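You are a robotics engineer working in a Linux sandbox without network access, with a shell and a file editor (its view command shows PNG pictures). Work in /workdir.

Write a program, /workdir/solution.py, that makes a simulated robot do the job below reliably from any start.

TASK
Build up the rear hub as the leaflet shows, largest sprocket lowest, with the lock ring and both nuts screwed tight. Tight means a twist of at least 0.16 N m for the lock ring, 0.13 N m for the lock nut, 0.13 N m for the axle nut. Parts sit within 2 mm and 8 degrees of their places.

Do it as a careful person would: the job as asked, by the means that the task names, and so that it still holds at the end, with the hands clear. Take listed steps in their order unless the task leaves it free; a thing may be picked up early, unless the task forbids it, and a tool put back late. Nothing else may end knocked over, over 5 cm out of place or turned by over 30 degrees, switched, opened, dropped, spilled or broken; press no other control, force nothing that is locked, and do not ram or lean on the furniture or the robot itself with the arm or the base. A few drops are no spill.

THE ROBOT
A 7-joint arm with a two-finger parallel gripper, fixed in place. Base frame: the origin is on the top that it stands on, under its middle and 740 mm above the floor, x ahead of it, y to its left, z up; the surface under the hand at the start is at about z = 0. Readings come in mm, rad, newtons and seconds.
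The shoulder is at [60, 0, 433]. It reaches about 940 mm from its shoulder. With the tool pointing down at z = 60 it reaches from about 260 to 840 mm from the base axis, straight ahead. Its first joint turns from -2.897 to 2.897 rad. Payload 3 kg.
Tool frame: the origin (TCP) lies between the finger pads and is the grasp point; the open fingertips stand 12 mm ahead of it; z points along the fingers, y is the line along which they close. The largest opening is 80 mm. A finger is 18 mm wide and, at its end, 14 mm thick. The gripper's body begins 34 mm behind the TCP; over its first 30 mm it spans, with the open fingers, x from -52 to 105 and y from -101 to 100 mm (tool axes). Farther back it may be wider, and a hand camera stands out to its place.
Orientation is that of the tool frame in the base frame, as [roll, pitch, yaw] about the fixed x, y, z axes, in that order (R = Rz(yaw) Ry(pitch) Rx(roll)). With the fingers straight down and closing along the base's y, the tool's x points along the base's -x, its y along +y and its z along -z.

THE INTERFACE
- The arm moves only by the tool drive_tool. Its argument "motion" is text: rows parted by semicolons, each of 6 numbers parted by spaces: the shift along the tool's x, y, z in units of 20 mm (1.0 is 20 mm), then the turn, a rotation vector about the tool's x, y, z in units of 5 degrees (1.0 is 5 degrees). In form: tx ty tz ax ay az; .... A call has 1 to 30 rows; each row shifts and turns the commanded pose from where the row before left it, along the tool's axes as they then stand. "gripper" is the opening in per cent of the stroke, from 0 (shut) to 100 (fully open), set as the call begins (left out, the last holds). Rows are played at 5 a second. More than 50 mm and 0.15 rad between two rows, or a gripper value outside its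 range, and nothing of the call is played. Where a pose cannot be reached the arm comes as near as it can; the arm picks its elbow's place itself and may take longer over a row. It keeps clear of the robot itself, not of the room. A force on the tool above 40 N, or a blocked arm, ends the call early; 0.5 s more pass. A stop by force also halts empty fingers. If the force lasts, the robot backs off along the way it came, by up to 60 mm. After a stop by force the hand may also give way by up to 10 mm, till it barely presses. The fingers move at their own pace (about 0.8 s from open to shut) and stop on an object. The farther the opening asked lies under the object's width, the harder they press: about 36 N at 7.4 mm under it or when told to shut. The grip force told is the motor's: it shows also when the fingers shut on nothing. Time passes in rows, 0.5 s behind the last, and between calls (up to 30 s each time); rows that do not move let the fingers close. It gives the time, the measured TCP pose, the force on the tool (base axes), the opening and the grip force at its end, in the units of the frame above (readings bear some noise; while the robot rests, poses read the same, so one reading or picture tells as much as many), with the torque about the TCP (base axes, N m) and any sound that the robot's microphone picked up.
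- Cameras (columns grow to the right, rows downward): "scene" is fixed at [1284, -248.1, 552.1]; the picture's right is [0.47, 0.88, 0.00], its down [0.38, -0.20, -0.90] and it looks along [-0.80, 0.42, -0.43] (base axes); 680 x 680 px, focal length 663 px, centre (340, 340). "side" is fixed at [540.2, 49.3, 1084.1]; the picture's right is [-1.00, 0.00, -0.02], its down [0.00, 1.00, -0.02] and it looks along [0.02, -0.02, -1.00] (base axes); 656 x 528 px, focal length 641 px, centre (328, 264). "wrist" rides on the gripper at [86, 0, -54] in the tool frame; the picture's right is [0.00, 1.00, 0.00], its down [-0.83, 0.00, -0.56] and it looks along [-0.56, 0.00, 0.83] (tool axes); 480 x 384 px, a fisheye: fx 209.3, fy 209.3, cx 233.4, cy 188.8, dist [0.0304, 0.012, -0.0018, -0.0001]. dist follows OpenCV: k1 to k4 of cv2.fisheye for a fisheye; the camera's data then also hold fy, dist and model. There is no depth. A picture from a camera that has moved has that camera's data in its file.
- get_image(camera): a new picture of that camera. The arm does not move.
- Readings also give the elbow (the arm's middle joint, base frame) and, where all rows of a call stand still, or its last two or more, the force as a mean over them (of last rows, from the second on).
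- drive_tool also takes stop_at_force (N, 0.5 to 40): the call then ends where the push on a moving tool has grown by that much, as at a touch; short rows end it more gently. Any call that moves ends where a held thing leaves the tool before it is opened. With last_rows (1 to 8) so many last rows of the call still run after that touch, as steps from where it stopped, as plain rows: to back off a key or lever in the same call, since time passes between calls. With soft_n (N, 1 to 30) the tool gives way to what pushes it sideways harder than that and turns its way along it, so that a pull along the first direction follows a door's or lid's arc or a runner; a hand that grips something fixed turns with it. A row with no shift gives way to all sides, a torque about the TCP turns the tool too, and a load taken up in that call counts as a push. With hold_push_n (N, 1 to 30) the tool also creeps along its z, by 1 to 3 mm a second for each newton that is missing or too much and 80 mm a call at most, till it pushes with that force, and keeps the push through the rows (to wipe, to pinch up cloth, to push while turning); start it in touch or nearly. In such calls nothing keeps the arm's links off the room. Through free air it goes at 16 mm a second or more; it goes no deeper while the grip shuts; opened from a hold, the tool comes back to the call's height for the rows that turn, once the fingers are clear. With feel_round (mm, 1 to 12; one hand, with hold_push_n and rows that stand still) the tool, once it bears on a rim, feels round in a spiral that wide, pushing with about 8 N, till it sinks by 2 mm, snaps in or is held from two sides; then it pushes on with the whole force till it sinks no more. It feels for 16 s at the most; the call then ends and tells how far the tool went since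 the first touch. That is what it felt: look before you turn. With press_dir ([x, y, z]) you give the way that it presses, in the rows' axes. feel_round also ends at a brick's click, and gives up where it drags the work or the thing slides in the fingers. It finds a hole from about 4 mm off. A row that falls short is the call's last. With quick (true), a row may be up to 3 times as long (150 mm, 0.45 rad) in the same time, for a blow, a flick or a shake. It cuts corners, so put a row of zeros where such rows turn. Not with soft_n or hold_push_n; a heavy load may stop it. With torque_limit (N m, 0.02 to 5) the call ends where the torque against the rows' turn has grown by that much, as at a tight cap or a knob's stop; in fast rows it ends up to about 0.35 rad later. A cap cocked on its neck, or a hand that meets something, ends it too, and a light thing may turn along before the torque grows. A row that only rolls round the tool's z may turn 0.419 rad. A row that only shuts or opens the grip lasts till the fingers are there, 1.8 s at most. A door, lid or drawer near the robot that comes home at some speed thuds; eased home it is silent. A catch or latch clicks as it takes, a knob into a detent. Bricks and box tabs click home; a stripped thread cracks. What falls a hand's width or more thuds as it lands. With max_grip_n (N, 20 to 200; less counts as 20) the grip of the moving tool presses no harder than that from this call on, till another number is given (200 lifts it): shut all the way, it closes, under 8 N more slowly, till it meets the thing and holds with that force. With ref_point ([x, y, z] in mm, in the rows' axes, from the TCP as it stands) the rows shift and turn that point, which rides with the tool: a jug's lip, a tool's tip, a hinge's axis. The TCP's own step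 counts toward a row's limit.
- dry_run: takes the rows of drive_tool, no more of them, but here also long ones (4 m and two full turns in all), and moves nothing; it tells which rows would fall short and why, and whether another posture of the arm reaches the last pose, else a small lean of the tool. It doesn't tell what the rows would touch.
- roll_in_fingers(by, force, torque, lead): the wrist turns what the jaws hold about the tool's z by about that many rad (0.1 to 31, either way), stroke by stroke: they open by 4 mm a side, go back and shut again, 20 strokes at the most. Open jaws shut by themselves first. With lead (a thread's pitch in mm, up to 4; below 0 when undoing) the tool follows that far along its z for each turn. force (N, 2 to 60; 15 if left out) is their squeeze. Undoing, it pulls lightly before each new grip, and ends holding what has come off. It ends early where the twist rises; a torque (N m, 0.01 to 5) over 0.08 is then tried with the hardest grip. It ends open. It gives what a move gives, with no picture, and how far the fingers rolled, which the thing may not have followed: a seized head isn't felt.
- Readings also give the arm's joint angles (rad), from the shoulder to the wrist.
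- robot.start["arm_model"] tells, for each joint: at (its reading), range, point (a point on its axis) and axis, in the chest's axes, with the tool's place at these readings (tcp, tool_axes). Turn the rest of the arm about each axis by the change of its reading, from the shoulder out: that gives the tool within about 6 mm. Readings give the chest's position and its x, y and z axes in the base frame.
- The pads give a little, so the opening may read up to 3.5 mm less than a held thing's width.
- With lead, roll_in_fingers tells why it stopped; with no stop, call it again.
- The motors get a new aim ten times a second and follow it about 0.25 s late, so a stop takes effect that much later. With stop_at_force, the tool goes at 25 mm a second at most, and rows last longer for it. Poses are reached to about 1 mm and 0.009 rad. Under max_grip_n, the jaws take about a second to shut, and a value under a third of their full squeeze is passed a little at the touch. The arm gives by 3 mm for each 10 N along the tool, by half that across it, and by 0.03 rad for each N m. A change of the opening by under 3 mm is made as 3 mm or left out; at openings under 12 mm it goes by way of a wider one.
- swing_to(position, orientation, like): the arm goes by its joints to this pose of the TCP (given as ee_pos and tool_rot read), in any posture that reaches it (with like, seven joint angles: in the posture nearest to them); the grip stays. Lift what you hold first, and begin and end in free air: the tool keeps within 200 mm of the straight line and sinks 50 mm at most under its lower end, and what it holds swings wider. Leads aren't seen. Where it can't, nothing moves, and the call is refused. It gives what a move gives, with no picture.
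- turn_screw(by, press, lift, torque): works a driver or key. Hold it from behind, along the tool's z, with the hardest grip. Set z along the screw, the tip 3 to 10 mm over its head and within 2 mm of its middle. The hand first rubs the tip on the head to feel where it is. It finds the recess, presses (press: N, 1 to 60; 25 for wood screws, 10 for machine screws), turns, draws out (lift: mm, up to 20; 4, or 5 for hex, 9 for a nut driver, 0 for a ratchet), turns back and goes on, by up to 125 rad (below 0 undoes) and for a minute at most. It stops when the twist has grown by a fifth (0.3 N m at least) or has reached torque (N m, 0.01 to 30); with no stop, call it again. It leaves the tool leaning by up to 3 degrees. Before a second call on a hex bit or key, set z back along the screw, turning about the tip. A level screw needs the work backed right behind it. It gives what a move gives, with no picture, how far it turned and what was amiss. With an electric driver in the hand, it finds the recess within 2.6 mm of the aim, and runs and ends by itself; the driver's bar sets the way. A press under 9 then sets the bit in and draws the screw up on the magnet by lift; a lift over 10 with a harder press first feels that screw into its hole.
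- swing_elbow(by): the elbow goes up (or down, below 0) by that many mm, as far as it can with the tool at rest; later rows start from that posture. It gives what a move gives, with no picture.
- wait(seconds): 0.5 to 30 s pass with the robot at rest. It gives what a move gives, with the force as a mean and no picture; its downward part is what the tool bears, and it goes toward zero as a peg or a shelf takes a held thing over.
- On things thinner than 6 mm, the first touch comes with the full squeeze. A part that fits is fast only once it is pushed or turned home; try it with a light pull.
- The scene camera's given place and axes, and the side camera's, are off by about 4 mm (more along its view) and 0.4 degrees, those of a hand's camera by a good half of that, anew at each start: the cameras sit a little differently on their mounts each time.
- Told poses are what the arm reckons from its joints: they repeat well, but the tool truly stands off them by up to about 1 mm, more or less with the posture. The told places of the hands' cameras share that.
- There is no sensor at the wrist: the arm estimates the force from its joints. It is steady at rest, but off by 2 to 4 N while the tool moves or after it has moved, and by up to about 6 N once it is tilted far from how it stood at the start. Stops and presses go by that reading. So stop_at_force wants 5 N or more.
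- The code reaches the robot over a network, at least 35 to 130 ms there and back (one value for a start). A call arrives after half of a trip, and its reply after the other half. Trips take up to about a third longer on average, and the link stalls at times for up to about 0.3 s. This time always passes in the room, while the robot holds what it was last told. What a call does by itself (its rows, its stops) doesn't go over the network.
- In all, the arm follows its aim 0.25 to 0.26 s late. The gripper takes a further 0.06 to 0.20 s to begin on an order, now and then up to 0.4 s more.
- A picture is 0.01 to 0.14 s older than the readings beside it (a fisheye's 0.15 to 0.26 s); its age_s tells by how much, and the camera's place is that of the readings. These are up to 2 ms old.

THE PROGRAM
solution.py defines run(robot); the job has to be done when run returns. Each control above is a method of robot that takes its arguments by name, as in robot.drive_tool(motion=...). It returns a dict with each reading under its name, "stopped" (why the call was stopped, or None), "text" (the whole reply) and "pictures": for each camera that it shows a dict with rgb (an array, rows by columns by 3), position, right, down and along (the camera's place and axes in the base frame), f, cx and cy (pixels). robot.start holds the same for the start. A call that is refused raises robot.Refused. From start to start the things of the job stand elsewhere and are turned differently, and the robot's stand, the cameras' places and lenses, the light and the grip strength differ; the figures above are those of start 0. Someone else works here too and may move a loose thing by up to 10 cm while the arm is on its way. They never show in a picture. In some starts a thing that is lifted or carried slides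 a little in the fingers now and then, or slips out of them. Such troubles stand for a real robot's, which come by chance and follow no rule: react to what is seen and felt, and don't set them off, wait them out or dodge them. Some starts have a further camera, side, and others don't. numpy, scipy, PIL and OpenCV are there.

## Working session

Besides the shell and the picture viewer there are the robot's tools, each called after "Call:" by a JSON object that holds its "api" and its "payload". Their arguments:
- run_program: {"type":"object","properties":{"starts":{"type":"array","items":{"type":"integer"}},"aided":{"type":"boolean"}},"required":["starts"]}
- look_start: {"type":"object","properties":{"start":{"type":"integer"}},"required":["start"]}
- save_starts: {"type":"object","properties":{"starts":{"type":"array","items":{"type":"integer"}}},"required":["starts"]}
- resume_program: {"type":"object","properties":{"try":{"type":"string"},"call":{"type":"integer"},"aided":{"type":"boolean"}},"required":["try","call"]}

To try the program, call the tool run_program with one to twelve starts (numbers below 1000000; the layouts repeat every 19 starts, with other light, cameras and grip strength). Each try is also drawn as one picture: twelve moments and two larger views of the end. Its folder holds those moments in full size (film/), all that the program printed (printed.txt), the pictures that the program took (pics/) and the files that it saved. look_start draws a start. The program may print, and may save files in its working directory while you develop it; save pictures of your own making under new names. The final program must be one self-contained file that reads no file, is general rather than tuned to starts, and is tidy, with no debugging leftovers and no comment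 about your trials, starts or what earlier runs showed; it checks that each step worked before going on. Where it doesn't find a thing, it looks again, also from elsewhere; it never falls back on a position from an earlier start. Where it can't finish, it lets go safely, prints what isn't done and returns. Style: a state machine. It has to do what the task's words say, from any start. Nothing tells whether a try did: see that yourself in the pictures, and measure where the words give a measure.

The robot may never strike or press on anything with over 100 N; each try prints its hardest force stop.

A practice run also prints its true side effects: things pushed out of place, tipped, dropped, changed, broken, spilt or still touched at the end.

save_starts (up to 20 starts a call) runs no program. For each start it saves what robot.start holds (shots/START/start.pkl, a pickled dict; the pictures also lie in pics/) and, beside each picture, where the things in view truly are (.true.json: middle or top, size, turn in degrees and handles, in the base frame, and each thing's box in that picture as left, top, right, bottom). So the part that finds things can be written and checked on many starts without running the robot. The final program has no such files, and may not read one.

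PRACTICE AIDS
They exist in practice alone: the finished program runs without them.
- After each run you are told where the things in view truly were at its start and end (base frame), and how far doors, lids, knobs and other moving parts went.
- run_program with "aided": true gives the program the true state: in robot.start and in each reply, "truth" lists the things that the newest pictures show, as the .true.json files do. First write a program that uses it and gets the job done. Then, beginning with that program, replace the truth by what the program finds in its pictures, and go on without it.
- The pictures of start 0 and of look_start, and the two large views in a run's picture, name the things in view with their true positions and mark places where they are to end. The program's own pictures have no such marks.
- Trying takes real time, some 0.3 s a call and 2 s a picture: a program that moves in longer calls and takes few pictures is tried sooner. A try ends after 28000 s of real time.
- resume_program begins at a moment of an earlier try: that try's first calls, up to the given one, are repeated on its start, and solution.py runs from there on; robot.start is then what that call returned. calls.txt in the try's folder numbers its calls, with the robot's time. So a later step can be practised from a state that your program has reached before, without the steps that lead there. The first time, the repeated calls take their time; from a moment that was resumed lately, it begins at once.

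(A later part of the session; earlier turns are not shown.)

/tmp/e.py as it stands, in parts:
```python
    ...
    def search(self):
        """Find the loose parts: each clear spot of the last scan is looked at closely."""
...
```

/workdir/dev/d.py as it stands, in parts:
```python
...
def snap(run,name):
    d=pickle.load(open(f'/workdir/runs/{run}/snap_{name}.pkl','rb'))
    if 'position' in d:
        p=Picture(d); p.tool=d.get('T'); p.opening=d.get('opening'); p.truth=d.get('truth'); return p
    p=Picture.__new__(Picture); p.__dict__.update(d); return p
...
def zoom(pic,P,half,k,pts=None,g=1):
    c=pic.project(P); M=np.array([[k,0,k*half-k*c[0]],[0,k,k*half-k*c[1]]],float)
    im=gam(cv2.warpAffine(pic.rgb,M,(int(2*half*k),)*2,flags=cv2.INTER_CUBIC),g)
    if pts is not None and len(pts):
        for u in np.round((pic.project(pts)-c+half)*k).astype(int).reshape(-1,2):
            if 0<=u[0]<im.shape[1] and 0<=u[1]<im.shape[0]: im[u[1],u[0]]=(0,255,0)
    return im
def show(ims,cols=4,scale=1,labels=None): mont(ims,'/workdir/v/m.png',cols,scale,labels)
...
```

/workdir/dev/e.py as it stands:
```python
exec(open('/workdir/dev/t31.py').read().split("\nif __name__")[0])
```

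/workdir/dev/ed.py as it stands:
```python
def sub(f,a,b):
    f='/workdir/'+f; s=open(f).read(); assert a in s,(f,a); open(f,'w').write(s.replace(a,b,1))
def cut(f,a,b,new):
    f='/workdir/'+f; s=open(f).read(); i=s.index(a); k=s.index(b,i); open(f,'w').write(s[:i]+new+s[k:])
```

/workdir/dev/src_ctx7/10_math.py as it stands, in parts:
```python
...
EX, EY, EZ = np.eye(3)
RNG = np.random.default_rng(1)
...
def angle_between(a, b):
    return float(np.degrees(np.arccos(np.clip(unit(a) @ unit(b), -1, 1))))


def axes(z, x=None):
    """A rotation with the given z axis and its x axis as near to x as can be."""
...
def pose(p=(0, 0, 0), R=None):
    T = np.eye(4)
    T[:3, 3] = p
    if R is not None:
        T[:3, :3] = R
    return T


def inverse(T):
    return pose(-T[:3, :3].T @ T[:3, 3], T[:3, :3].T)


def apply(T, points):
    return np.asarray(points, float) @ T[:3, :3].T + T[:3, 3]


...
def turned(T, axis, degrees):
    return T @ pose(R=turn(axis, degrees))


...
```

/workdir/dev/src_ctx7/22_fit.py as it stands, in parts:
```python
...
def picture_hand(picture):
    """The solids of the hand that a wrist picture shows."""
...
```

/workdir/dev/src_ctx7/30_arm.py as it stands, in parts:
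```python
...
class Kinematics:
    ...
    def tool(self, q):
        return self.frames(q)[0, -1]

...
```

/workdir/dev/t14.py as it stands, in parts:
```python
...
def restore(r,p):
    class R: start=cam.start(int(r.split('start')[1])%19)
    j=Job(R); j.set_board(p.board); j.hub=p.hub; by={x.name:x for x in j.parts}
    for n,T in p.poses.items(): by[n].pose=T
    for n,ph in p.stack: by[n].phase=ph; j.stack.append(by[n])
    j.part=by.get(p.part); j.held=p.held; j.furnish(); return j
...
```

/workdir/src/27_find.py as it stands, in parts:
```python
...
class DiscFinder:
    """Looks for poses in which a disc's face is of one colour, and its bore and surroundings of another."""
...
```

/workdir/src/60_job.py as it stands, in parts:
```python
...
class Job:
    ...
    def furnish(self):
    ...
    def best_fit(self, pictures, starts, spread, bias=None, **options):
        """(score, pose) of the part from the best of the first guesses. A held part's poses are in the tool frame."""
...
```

```bash
cd /workdir && cat > dev/t64.py <<'E'
exec(open("/workdir/dev/e.py").read())
import time,glob
def held_guesses(T,held,count=30000):
    tips=Rotation.from_rotvec(np.radians(RNG.normal(0,1,(count,3))*(3,22,3)))
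    centres=held[:3,3]+RNG.normal(0,1,(count,3))*(8,1.5,8)
    return apply(T,centres),tips.apply(held[:3,2])@T[:3,:3].T
cases=[('029_start103',79),('029_start103',81),('029_start103',83)]
for r in ('020_start68','020_start70','020_start71','020_start72','020_start75'):
    L=open(f'/workdir/runs/{r}/log.txt').read().split('\n'); n=None;k=0
    for l in L:
        m=re.search(r'pic (\d+) wrist',l)
        if m: n=int(m.group(1))
        if 'TROUBLE' in l and ('not in the hand' in l or 'out of reach' in l) and k<1: cases.append((r,n)); k+=1
ims=[]
for r,n in cases:
    p=snap(r,n); j=restore(r,p); j.held=p.held; j.part=part={x.name:x for x in j.parts}[p.part]; j.furnish()
    t=min((t for t in p.truth if 'tooth' in t['name']),key=lambda t:np.linalg.norm(t['centre']-p.tool[:3,3]))
    t0=time.time()
    g=DiscFinder(part,[p],[picture_hand(p)]).search(*held_guesses(p.tool,j.held))
    t1=time.time()
    st=[inverse(p.tool)@pose(T[:3,3],axes(T[:3,2],(p.tool@j.held)[:3,0])) for T in g]
    sc,f=j.best_fit([p],[turned(T,EZ,a) for T in st[:3] for a in part.spins],(1.5,1.5,1.5,3,3,3),search=1000)
    W=p.tool@f
    print(r,n,part.name,'coarse',[round(np.linalg.norm(T[:3,3]-t['centre']),1) for T in g],'fit',round(sc,2),W[:3,3]-t['centre'],round(angle_between(W[:3,2],EZ)),t['tilt'],'%.1f %.1f'%(t1-t0,time.time()-t1),'was',(p.tool@j.held)[:3,3]-t['centre'])
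    ims.append(zoom(p,W[:3,3],100,1.5,apply(W,part.shape.sharp[:,0]),.7))
show(ims,4)
E
python dev/t64.py
```

```text
029_start103 79 14 tooth sprocket coarse [np.float64(3.5), np.float64(6.6), np.float64(3.0), np.float64(8.8), np.float64(3.1)] fit 0.57 [1.06 0.87 1.18] 0 1 1.2 3.4 was [-2.38 -9.31  1.59]
029_start103 81 14 tooth sprocket coarse [np.float64(2.7), np.float64(4.8), np.float64(8.5), np.float64(2.5), np.float64(4.9)] fit 0.62 [0.97 0.77 0.43] 49 51 1.2 3.1 was [-2.41 -4.57  9.13]
029_start103 83 14 tooth sprocket coarse [np.float64(3.6), np.float64(2.4), np.float64(2.0), np.float64(6.7)] fit 0.62 [0.97 0.78 0.45] 50 51 0.9 2.3 was [-2.41 -4.57  9.13]Traceback (most recent call last):
  File "/workdir/dev/t64.py", line 19, in <module>
    g=DiscFinder(part,[p],[picture_hand(p)]).search(*held_guesses(p.tool,j.held))
                                                     ~~~~~~~~~~~~^^^^^^^^^^^^^^^
  File "/workdir/dev/t64.py", line 5, in held_guesses
    centres=held[:3,3]+RNG.normal(0,1,(count,3))*(8,1.5,8)
            ~~~~^^^^^^
TypeError: 'NoneType' object is not subscriptable
```

View /workdir/v/m.png

```text
The path /workdir/v/m.png does not exist. Please provide a valid path.
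```

```bash
cd /workdir && sed -i "s/j.held=p.held; j.part=part=/j.held=p.held if p.held is not None else snap(r,n-1).held; j.part=part=/; s/\[round(np.linalg.norm(T\[:3,3\]-t\['centre'\]),1) for T in g\]/np.array([np.linalg.norm(T[:3,3]-t['centre']) for T in g])/; s/^    t=min((t for/    if j.held is None: continue\n    t=min((t for/" dev/t64.py && python dev/t64.py
```

```text
029_start103 79 14 tooth sprocket coarse [3.54 6.56 2.98 8.85 3.14] fit 0.57 [1.06 0.87 1.18] 0 1 1.2 3.5 was [-2.38 -9.31  1.59]
029_start103 81 14 tooth sprocket coarse [2.68 4.79 8.51 2.52 4.89] fit 0.62 [0.97 0.77 0.43] 49 51 1.3 3.7 was [-2.41 -4.57  9.13]
029_start103 83 14 tooth sprocket coarse [3.57 2.43 1.97 6.69] fit 0.62 [0.97 0.78 0.45] 50 51 1.4 3.7 was [-2.41 -4.57  9.13]
020_start71 74 16 tooth sprocket coarse [5.29 5.98 9.13 2.47] fit 0.55 [ 0.53 -0.48 -0.88] 2 1 1.3 3.1 was [ 0.49 -0.59  0.01]
020_start72 50 18 tooth sprocket coarse [2.74 1.55] fit 0.54 [-0.21 -0.04  1.44] 1 1 1.1 2.1 was [-0.42  0.19  2.5 ]
020_start75 51 18 tooth sprocket coarse [4.96 7.32 4.5  4.25 2.95] fit 0.27 [ 1.82  0.36 -5.14] 15 2 1.0 2.6 was [ 1.04 -0.73  4.12]
```

View /workdir/v/m.png

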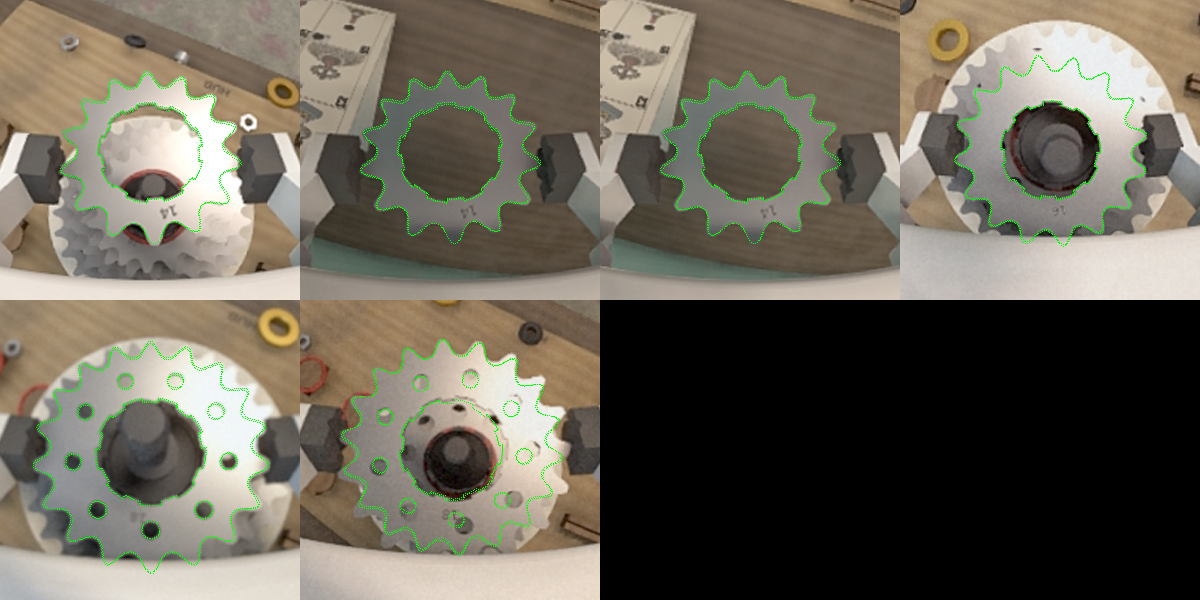

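```bash
cd /workdir; wc -l src/*.py; ls dev | head -100; cat dev/build.sh; nproc; free -g
```

```text
    95 src/10_math.py
    88 src/20_camera.py
   215 src/22_fit.py
   123 src/25_parts.py
   165 src/27_find.py
   238 src/30_arm.py
   203 src/40_motion.py
    90 src/50_grips.py
  1161 src/60_job.py
  2378 total
base.py
build.sh
cam.py
d.py
e.py
e1.py
e2.py
e3.py
e4.py
e5.py
e50.py
e51.py
e6.py
ed.py
flow.py
ins.py
kin.py
lg.sh
lg2.sh
log.py
mock.py
mockfit.py
mont.py
mv.py
p1.py
p2.py
p3.py
p4.py
rec.py
resumes.txt
s1.sh
src_ctx3
src_ctx4
src_ctx5
src_ctx6
src_ctx7
t1.py
t10.py
t11.py
t12.py
t13.py
t14.py
t15.py
t16.py
t17.py
t18.py
t19.py
t2.py
t20.py
t21.py
t22.py
t23.py
t24.py
t25.py
t26.py
t27.py
t28.py
t29.py
t3.py
t30.py
t31.py
t32.py
t33.py
t34.py
t35.py
t36.py
t37.py
t38.py
t39.py
t4.py
t40.py
t41.py
t42.py
t43.py
t44.py
t45.py
t46.py
t47.py
t48.py
t49.py
t5.py
t50.py
t51.py
t52.py
t53.py
t54.py
t55.py
t6.py
t60.py
t61.py
t62.py
t63.py
t64.py
t7.py
t8.py
t9.py
x.py
x1.py
x2.py
x3.py
#!/bin/bash
cd /workdir
python - "$@" <<'P'
import glob,re,sys
s=''.join(open(f).read() for f in sorted(glob.glob('src/*.py')))
states=sorted(set(re.findall(r'(?:return|:|else|state =) self\.(\w+)(?=[,}\s]|$)',s[s.index('class Job'):]))&set(re.findall(r'def (\w+)\(self\):',s[s.index('class Job'):])))
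states=sorted(set(states)|{'recover','take_upright'})
s+='\nSTATES_TO_LOG=%r\n'%states+open('dev/log.py').read()+''.join(open(f).read() for f in sys.argv[1:])
open('solution.py','w').write(s)
P
2
               total        used        free      shared  buff/cache   available
Mem:               3           0           2           0           0           3
Swap:              0           0           0
```

```bash
cd /workdir; sed -n 1,420p src/60_job.py
```

```text
# ---------------------------------------------------------------- the job

BENCH = np.array([(-220, 40), (-220, -140), (-50, -150), (110, -150), (280, -140), (310, 50), (140, 50)])
STAGES = ((-20, -140), (50, -140), (120, -140), (130, -80), (190, -70), (250, -80), (255, -145))
SETBACKS_PER_PART = 10
STATES_PER_PART = 250
SCANS_PER_PART = 3
DARK_NUT = 0.46


class Job:
    """A state machine: each state is a method that returns the next state."""

    def __init__(self, robot):
        self.arm = Arm(robot)
        self.room = self.arm.room
        self.parts, self.hub_shape = kit(), hub_shape()
        self.board = self.hub = None
        self.leaflet = leaflet_pose((0, -30, 0, 0))
        self.stack, self.spots, self.scans, self.misses = [], [], 0, 0
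        self.part = self.held = self.last = self.trouble = None
        self.width = self.steps = self.setbacks = self.presses = self.misfits = self.grabs = 0

    def run(self):
        state = self.survey
        while state is not None and self.setbacks <= SETBACKS_PER_PART and self.steps <= STATES_PER_PART:
            self.steps += 1
            try:
                state = state()
            except (Trouble, self.arm.robot.Refused) as trouble:
                note('TROUBLE', trouble)
                self.trouble, self.setbacks, state = trouble, self.setbacks + 1, self.recover
        self.finish()

    # ------------------------------------------------------------ what is where

    def furnish(self):
        things = self.room.things
        things['board'] = [box((-300, -180, 0), (300, 120, BOARD_TOP)).placed(self.board)]
        things['wall'] = [box((-2000, 560, -500), (2000, 760, 1500)).placed(self.board)]
        things['holders'] = [solid.placed(self.board) for solid in holders(self.parts)]
        things['leaflet'] = [box((-217, 0, -150), (217, 314, 6)).placed(self.board @ self.leaflet)]
        things['hub'] = [solid.placed(self.hub) for solid in self.hub_shape.solids]
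        for part in self.parts:
            if part in self.stack:
                part.pose = self.hub @ pose((0, 0, part.seat), turn(EZ, part.phase))
            things[part.name] = [] if part.pose is None else [solid.placed(part.pose) for solid in part.solids]
        lost = self.part is not None and self.part.disc and self.part.pose is None and self.held is None
        things['lost disc'] = [box((-400, -300, 0), (400, 200, BOARD_TOP + 2 * self.part.radius)).placed(self.board)] if lost else []

    def blockers(self, picture, *skip):
        solids = self.room.solids(('table', 'column', 'lost disc') + skip)
        if self.held is not None and self.part.name not in skip:
            solids += [solid.placed(picture.tool @ self.held) for solid in self.part.solids]
        return solids

    def measure_hub(self, pictures):
        """The hub stands loose on the board: find where it is now."""
        hub, fits = shifted(self.hub, -self.hub[2, 3] * EZ), []
        sights = [Sight(picture, self.hub_shape, on_ground(hub), self.blockers(picture, 'hub', 'board', 'holders')) for picture in pictures]
        for spread in ((1.2, 1.2, 0.4, 0.5), (5, 5, 0.4, 4)):
            fits.append(Fit(sights, spread))
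            note('hub', fits[-1])
            if fits[-1].score > 0.42:
                break
        fit = fits[-1] if fits[-1].score > 1.15 * fits[0].score else fits[0]
        if fit.score < 0.22:
            raise Trouble('the hub is not where it was')
        self.hub = sights[0].place(fit.x)
        self.furnish()

    def follow_hub(self):
        """See from above whether the hub has been moved, and the board with it."""
        old, near = shifted(self.hub, -self.hub[2, 3] * EZ), bearing(self.arm.T[:3, 3] - self.hub[:3, 3])
        try:
            picture = self.arm.view(old[:3, 3], [old[:3, 3] + 100 * heading(near + a) + 360 * EZ for a in (0, 90, -90, 180)])
        except Trouble:
            return

        def fit_hub(T):
            stack = [solid.placed(T @ pose((0, 0, part.seat))) for part in self.stack for solid in part.solids]
            fit = Fit([Sight(picture, self.hub_shape, on_ground(T), stack)], (7, 7, 0.01, 3))
            return fit.score, on_ground(T)(fit.x)

        def fit_board(T):
            return Fit(self.board_sights(picture, on_ground(T))[1:], (2, 2, 0.01, 1)).score

        score, hub = fit_hub(old)
        note('overview', score, hub[:3, 3] - old[:3, 3])
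        rough = find_board(picture, self.parts)[1] if score < 0.34 else None
        if rough is not None:
            starts = [pose(rough[:3, 3] + off, turn(EZ, yaw) @ old[:3, :3]) for off in circle(9, 0, 5) for yaw in range(-30, 31, 6)]
            score, hub = max([(1.25 * score, hub)] + [fit_hub(T) for T in starts], key=lambda result: result[0])
        if score > 0.28 and gap(hub, old)[0] > 5:
            moved = max((hub @ inverse(old), np.eye(4)), key=lambda M: fit_board(M @ self.board))
            note('MOVED', score, hub[:3, 3] - old[:3, 3], moved[:3, 3])
            self.hub, self.board, self.leaflet = hub, moved @ self.board, inverse(moved @ self.board) @ self.board @ self.leaflet
            for part in self.parts:
                part.pose = None if part.pose is None else moved @ part.pose
            self.furnish()

    def best_fit(self, pictures, starts, spread, bias=None, **options):
        """(score, pose) of the part from the best of the first guesses. A held part's poses are in the tool frame."""
        part, found = self.part, []
        blockers = [self.blockers(picture, part.name) for picture in pictures]
        for start in starts:
            guesses = [start if self.held is None else picture.tool @ start for picture in pictures]
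            fit = Fit([Sight(picture, part.shape, lambda x, T=T: T @ nudge(x), solids)
                       for picture, T, solids in zip(pictures, guesses, blockers)], spread, **options)
            found.append((fit.score * min(1, fit.support / 40) + (bias(start) if bias else 0), start @ nudge(fit.x), fit))
        best = max(found, key=lambda result: result[0])
        note('fit', part.name, best[0], best[2], 'of', len(found), np.sort([f[0] for f in found])[::-1][1:5])
        return best[:2]

    def respin(self, pictures, T):
        """After a mishap only its splines and holes tell which way round a sprocket is."""
        if not (self.part.teeth and self.setbacks):
            return T
        starts = [turned(T, EZ, spin) for spin in np.arange(0, 360 / np.gcd(self.part.teeth, 9), 3)]
        found = self.best_fit(pictures, starts, (0.3, 0.3, 0.3, 0.3, 0.3, 2), search=0)[1]
        note('respin', bearing((inverse(T) @ found)[:3, 0]))
        return found

    def aim_at(self, pictures, spread, grip):
        """Measure the part once more, and give the tool's pose for the grip."""
        part = self.part
        score, found = self.best_fit(pictures, [part.pose], spread)
        if score < 0.25:
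            raise Trouble('the %s is not where it was' % part.name)
        part.pose = self.respin(pictures, found)
        self.furnish()
        return found @ grip

    # ------------------------------------------------------------ states: getting to know the bench

    def set_board(self, board):
        self.board = self.hub = board
        for part in self.parts:
            part.pose = None if part.home is None else board @ part.home
        self.furnish()

    def find_board_in(self, pictures):
        score, board = max((find_board(picture, self.parts) for picture in pictures), key=lambda result: result[0])
        note('rough board', score)
        if board is None:
            raise Trouble('the board is nowhere to be seen')
        self.set_board(board)

    def survey(self):
        """Find the board roughly from where the cameras are, then from above it."""
        arm = self.arm
        self.find_board_in([arm.look(camera) for camera in arm.robot.start['pictures']])
        over = [[pose(self.board[:3, 3] + 310 * EZ, turn(EZ, yaw) @ DOWN)] for yaw in range(0, 360, 30)]
        arm.go(arm.choose([(RNG.uniform(0, self.setbacks) + 0.2 * gap(poses[0], arm.T)[1], poses) for poses in over])[1])
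        picture = arm.look()
        self.find_board_in([picture])
        fit = Fit(self.board_sights(picture, on_ground(self.board)), (7, 7, 0.01, 2), search=5000)
        note('board', fit)
        if fit.score < 0.27:
            raise Trouble('the board can not be made out')
        self.set_board(fit.sights[0].place(fit.x))
        return self.calibrate

    def board_sights(self, picture, place):
        """The hub, and the spacers on their posts."""
        spacers = [part for part in self.parts if part.kind == 'spacer' and part not in self.stack]
        return [Sight(picture, self.hub_shape, place)] + [
            Sight(picture, part.shape, lambda x, part=part: place(x) @ part.home, self.room.things['hub']) for part in spacers]

    def calibrate(self):
        """Find how the wrist camera truly sits, from pictures of the hub as the hand rolls above it."""
        arm, board = self.arm, self.board
        sweeps = [[pose(board[:3, 3] + (TIP + 28) * EZ, turn(EZ, yaw + way * i) @ DOWN) for i in range(4)]
                  for yaw in range(0, 360, 20) for way in (-80, 80)]
        poses = arm.choose([(0.1 * gap(poses[0], arm.T)[1], poses) for poses in sweeps])[1]
        arm.go(poses)
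        pictures = [arm.look()]
        for T in poses[1:]:
            arm.move(T, rest=1)
            pictures.append(arm.look())

        def seen_from(C):
            return lambda x: C @ inverse(nudge(x[4:])) @ inverse(C) @ on_ground(board)(x)

        sights = [sight for picture in pictures for sight in self.board_sights(picture, seen_from(picture.T))]
        fit = Fit(sights, (2.5, 2.5, 0.2, 0.7, 1.8, 1.8, 1.8, 0.25, 0.25, 0.25), search=8000)
        note('calibration', fit)
        if fit.score < 0.32:
            raise Trouble('the board is not where it was')
        arm.mount = arm.mount @ nudge(fit.x[4:])
        self.set_board(on_ground(board)(fit.x))
        for picture in pictures:
            picture.T = picture.tool @ arm.mount
        self.measure_leaflet(pictures)
        return self.next_part

    def measure_leaflet(self, pictures):
        """Where the leaflet can't be made out, the arm keeps well away from it."""
        sights = [Sight(picture, leaflet_shape(), lambda x: self.board @ leaflet_pose(x), self.room.things['hub']) for picture in pictures]
        fit = max((Fit(sights, (8, 6, 1.5, 0.7), (0, y, yaw, 0), most=200) for y in (-20, -7, 7, 20) for yaw in (-6, -2, 2, 6)),
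                  key=lambda fit: fit.score)
        note('leaflet', fit)
        if fit.score > 0.62:
            self.leaflet = leaflet_pose(fit.x)
            self.furnish()

    def next_part(self):
        if self.parts[-1] in self.stack:
            return None
        self.part = [part for part in self.parts if part not in self.stack][0]
        self.steps = self.setbacks = self.presses = self.grabs = self.scans = self.misses = self.width = 0
        self.last = self.part.pose
        return self.fetch

    def fetch(self):
        part = self.part
        if part.pose is None:
            return self.search
        if part.home is not None and self.setbacks:
            home = self.board @ part.home
            stands = part.disc and abs(part.pose[2, 3] - home[2, 3]) < 4 and abs(part.pose[:3, 2] @ home[:3, 2]) > 0.993
            if not stands or self.setbacks % 4 == 0:
                return self.take_fallen
        return {'plate': self.pinch_plate, 'cog': self.take_cog, 'spacer': self.take_spacer}.get(part.kind, self.take_upright)

    # ------------------------------------------------------------ states: finding a loose part

    def scan(self):
        """Look down on the bench and note where small things lie."""
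        pictures, blockers = [], []
        self.scans += 1
        if self.scans > SCANS_PER_PART:
            raise Trouble('the %s is nowhere to be seen' % self.part.name)
        for x, y in BENCH + RNG.uniform(-45, 45, (len(BENCH), 2)) * (self.scans > 1):
            eyes = apply(self.board, [(x, y, 200), (x, y - 40, 240), (0.7 * x, y - 40, 290)])
            try:
                picture = self.arm.view(apply(self.board, (x, y, 0)), eyes)
            except Trouble:
                continue
            pictures.append(picture)
            blockers.append(self.room.solids(('table', 'board')) + picture_hand(picture))
        self.spots = find_spots(pictures, blockers, self.board, SMALL_SPOTS if self.part.small else SPACER_SPOTS)
        self.misses = 0
        note('spots', [(round(float(s), 2), look, *apply(inverse(self.board), p)[:2].astype(int).tolist()) for s, look, p in self.spots[:12]])
        return self.search

    def close_ups(self, point):
        """Pictures of a point on the bench from two sides."""
        arm, options = self.arm, []
        balls, solids = arm.balls(), self.room.solids(('table', self.part.name))
        outward = np.cross(EZ, point - arm.kin.shoulder)
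        for height, lean in itertools.product((48, 80, 130), (0, 18, 35)):
            hovers = np.array([pose(point, turn(outward, -lean) @ turn(EZ, yaw) @ DOWN) @ pose((0, 0, -height))
                               for yaw in range(0, 360, 20)])
            free = self.room.hand_clearance(hovers, balls) > 8
            blind = [hidden(point + circle(6, 4, 6), (T @ arm.mount)[:3, 3], solids).mean() for T in hovers]
            for first, span in itertools.product(range(0, 18, 2), (-6, 6, -4, 4, -2, 2)):
                way = (first + np.arange(0, span + np.sign(span), np.sign(span))) % 18
                if free[way].all() and arm.kin.stretch(hovers[first]) < 0.99:
                    cost = height / 100 + lean / 50 + (6 - abs(span)) / 8 + blind[way[0]] + blind[way[-1]]
                    options.append((cost + 0.1 * gap(hovers[first], arm.T)[1], list(hovers[way[[0, -1]]])))
        return self.look_twice(arm.choose(options, 2.3)[1])

    def look_twice(self, poses):
        self.arm.go(poses)
        first = self.arm.look()
        self.arm.approach(poses[1])
        return [first, self.arm.look()]

    def resting(self, part, point, R):
        """The pose in which the part, turned so, rests on the board or the table at this point."""
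        edges = apply(inverse(self.board), point * (1, 1, 0) + part.shape.sharp[:, 0] @ R.T)
        return pose((*point[:2], (ground(edges) - edges[:, 2]).max() - 0.3), R)

    def is_borne(self, part, T):
        """Whether the part could lie so: on the ground, and propped up if it is aslant."""
        edges = apply(T, part.shape.sharp[:, 0])
        apart = self.room.distance(edges, (part.name,))
        touching = edges[apart < 2.0, 2]
        aslant = 0.25 < abs(T[2, 2]) < 0.975
        return apart.min() > -3 and len(touching) > 0 and (not aslant or np.ptp(touching) > 4)

    def recognise(self, part, point, pictures):
        """(score, pose) of the part, if it were the thing at this point."""
        blockers = [self.blockers(picture, part.name) for picture in pictures]

        def fit_from(T, spread, **options):
            sights = [Sight(picture, part.shape, lambda x: T @ nudge(x), solids) for picture, solids in zip(pictures, blockers)]
            fit = Fit(sights, spread, most=250, **options)
            found = T @ nudge(fit.x)
            return fit.score * min(1, fit.support / 70) * (1 if self.is_borne(part, found) else 0.75), found, fit

        def best(results, count=1):
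            return sorted(results, key=lambda result: -result[0])[:count]

        spins, spin = ([turn(EZ, a) for a in (0, 20, 40)], 8) if part.kind == 'nut' else ([np.eye(3)], 0.01)
        leans = [turn(self.board[:3, :3] @ heading(a), tilt) for a in range(0, 360, 45) for tilt in (20, 45, 90)]
        if part.below != part.above:
            leans += [turn(EX, 180)]
        starts = [self.resting(part, point, R @ S) for R in leans for S in spins[::2]]
        if part.home is not None:
            starts += [shifted(T, up * EZ) for T in starts[::3] + [self.resting(part, point, np.eye(3))] for up in (8, 16)]
        others = best((fit_from(T, (3, 3, 2.5, 8, 8, 1.5 * spin), search=500, rounds=1) for T in starts), 4)
        other, = best(fit_from(T, (1, 1, 1, 4, 4, spin), search=500) for _, T, _ in others)
        flat, = best(fit_from(self.resting(part, p, S), (3, 3, 0.7, 0.01, 0.01, spin)) for S in spins for p in (point, other[1][:3, 3]))
        note(part.name, 'flat', flat[0], flat[2], apply(inverse(self.board), flat[1][:3, 3]))
        note('   other', other[0], other[2], apply(inverse(self.board), other[1][:3, 3]), 'tilt', angle_between(other[1][:3, 2], EZ))
        if other[0] < flat[0] + 0.03:
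            return flat[0], self.resting(part, flat[1][:3, 3], flat[1][:3, :3])
        return other[0], other[1] @ pose(R=turn(EX, 180 * (other[1][2, 2] < 0 and part.below == part.above)))

    def enter_nut(self, score, T, pictures):
        """The darker of the loose nuts is the lock nut; only a nut that lies flat shows its shade well."""
        shade = side_shade(pictures, T)
        note('shade', shade)
        shade = shade if T[2, 2] > 0.99 else np.clip(shade, DARK_NUT - 0.02, DARK_NUT + 0.02)
        nuts = [part for part in self.parts if part.kind == 'nut' and part not in self.stack]
        seen = [(score, shade, T)] + [(nut.trust, nut.shade, nut.pose) for nut in nuts if nut.pose is not None and gap(nut.pose, T)[0] > 8]
        seen = sorted(sorted(seen, key=lambda nut: -nut[0])[:len(nuts)], key=lambda nut: nut[1])
        seen.insert(len(seen) if len(seen) == len(nuts) or shade < DARK_NUT else 0, (0.0, 0.0, None))
        for nut, found in zip(nuts, seen):
            nut.trust, nut.shade, nut.pose = found

    def identify(self, point, candidates):
        """Look closely at a spot; tells whether one of the candidates lies there."""
        pictures = self.close_ups(point)
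        score, T, part = max(((*self.recognise(part, point, pictures), part) for part in candidates), key=lambda result: result[0])
        if score < 0.42:
            return False
        note('FOUND', part.name, score)
        if part.kind == 'nut':
            self.enter_nut(score, T, pictures)
        elif part.pose is None or score > part.trust:
            part.trust, part.pose = score, T
        self.furnish()
        return True

    def is_known(self, point):
        """Whether a part whose place is known lies at this point of the bench."""
        return any(solid.distance(np.array([[*point[:2], part.pose[2, 3]]]))[0] < 7
                   for part in self.parts for solid in self.room.things[part.name])

    def loose(self):
        """The parts to look out for."""
        if not self.part.small:
            return [self.part]
        return [part for part in self.parts if part not in self.stack and (part.home is None or part is self.part)]

    def search(self):
        """Find the loose parts: each clear spot of the last scan is looked at closely."""
        loose = self.loose()
        self.spots = [spot for spot in self.spots if (spot[1] != 'red') == self.part.small and not self.is_known(spot[2])]
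        more = any(part.pose is None for part in loose) and self.spots and self.spots[0][0] > 0.5
        if self.part.pose is not None and not more:
            return self.fetch
        if not self.spots or self.misses >= 3 + self.scans:
            return self.scan
        point = self.spots[0][2]
        self.spots = [spot for spot in self.spots if np.linalg.norm(spot[2] - point) > 12]
        try:
            self.misses += not self.identify(point, [part for part in loose if part.name != 'lock nut'])
        except Trouble:
            self.misses += 1
        return self.search

    def look_round(self, centre, sides):
        """Pictures of a place on the bench from these sides of the board, and from above."""
        pictures = []
        for out in [self.board[:3, :3] @ heading(side) for side in sides] + [0 * EZ]:
            eyes = [centre + far * out + height * EZ for far, height in ((120, 150), (110, 190), (80, 240), (30, 290))]
            try:
                pictures.append(self.arm.view(centre, eyes if out.any() else eyes[1:]))
            except Trouble:
                continue
        if not pictures:
            raise Trouble('the arm can not look at the bench')
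        return pictures

    def search_disc(self):
        """Look for a disc round where it last was, then all over the bench."""
        part, home = self.part, self.board @ self.part.home
        last = self.last[:3, 3] * (1, 1, 0)
        places = [last, last] + sorted(apply(self.board, np.c_[BENCH, 0 * BENCH[:, 0]]), key=lambda p: np.linalg.norm(p - last))
        if self.scans >= len(places):
            raise Trouble('the %s is nowhere to be seen' % part.name)
        centre = places[self.scans] + 35 * EZ
        pictures = self.look_round(centre, (135, 225, 315) if self.scans == 1 else (90, 270))
        self.scans += 1
        blockers = [self.room.solids(('table', 'board', 'holders', 'lost disc')) + picture_hand(picture) for picture in pictures]
        guesses = [self.last, home] + DiscFinder(part, pictures, blockers).search(*fallen_guesses(part, self.board, centre))
        starts = [turned(T, EZ, spin) for T in guesses for spin in part.spins]
        _, found = self.best_fit(pictures, starts, (2.5, 2.5, 2.5, 4, 4, 3), search=1000, most=300)
        score, found = self.best_fit(pictures, [turned(found, EZ, spin) for spin in part.spins], (1, 1, 1, 2, 2, 2))
        note('disc at', score, apply(inverse(self.board), found[:3, 3]), 'tilt', angle_between(found[:3, 2], EZ))
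        if score < 0.36:
            return self.search_disc
        self.scans = 0
        part.pose = turned(found, EX, 180 * (found[:3, 2] @ (EZ + 0.15 * home[:3, 2]) < 0))
        self.furnish()
        return self.fetch

    # ------------------------------------------------------------ states: picking up

    def holding(self):
        """Whether the fingers stand as far apart as the part is wide; a pad may sink between teeth or into rubber."""
        slack = 15 if self.part.disc else 9 if self.part.soft else 3.5
        return max(0.6, self.width - slack) < self.arm.opening < self.width + 3

    def is_pinched(self):
        """Whether a disc is held by its faces."""
        return self.part.disc and self.width < 3

    def close_on(self, width, lift):
        """Shut the fingers on so much of the part, and lift it."""
        arm, part = self.arm, self.part
        self.width, self.misfits = width, 0
        arm.grip(width - 2.8 if part.soft else 0, 3)
        note('gripped', arm.opening, arm.reply['finger_force'], (inverse(arm.T) @ part.pose)[:3, 3])
```

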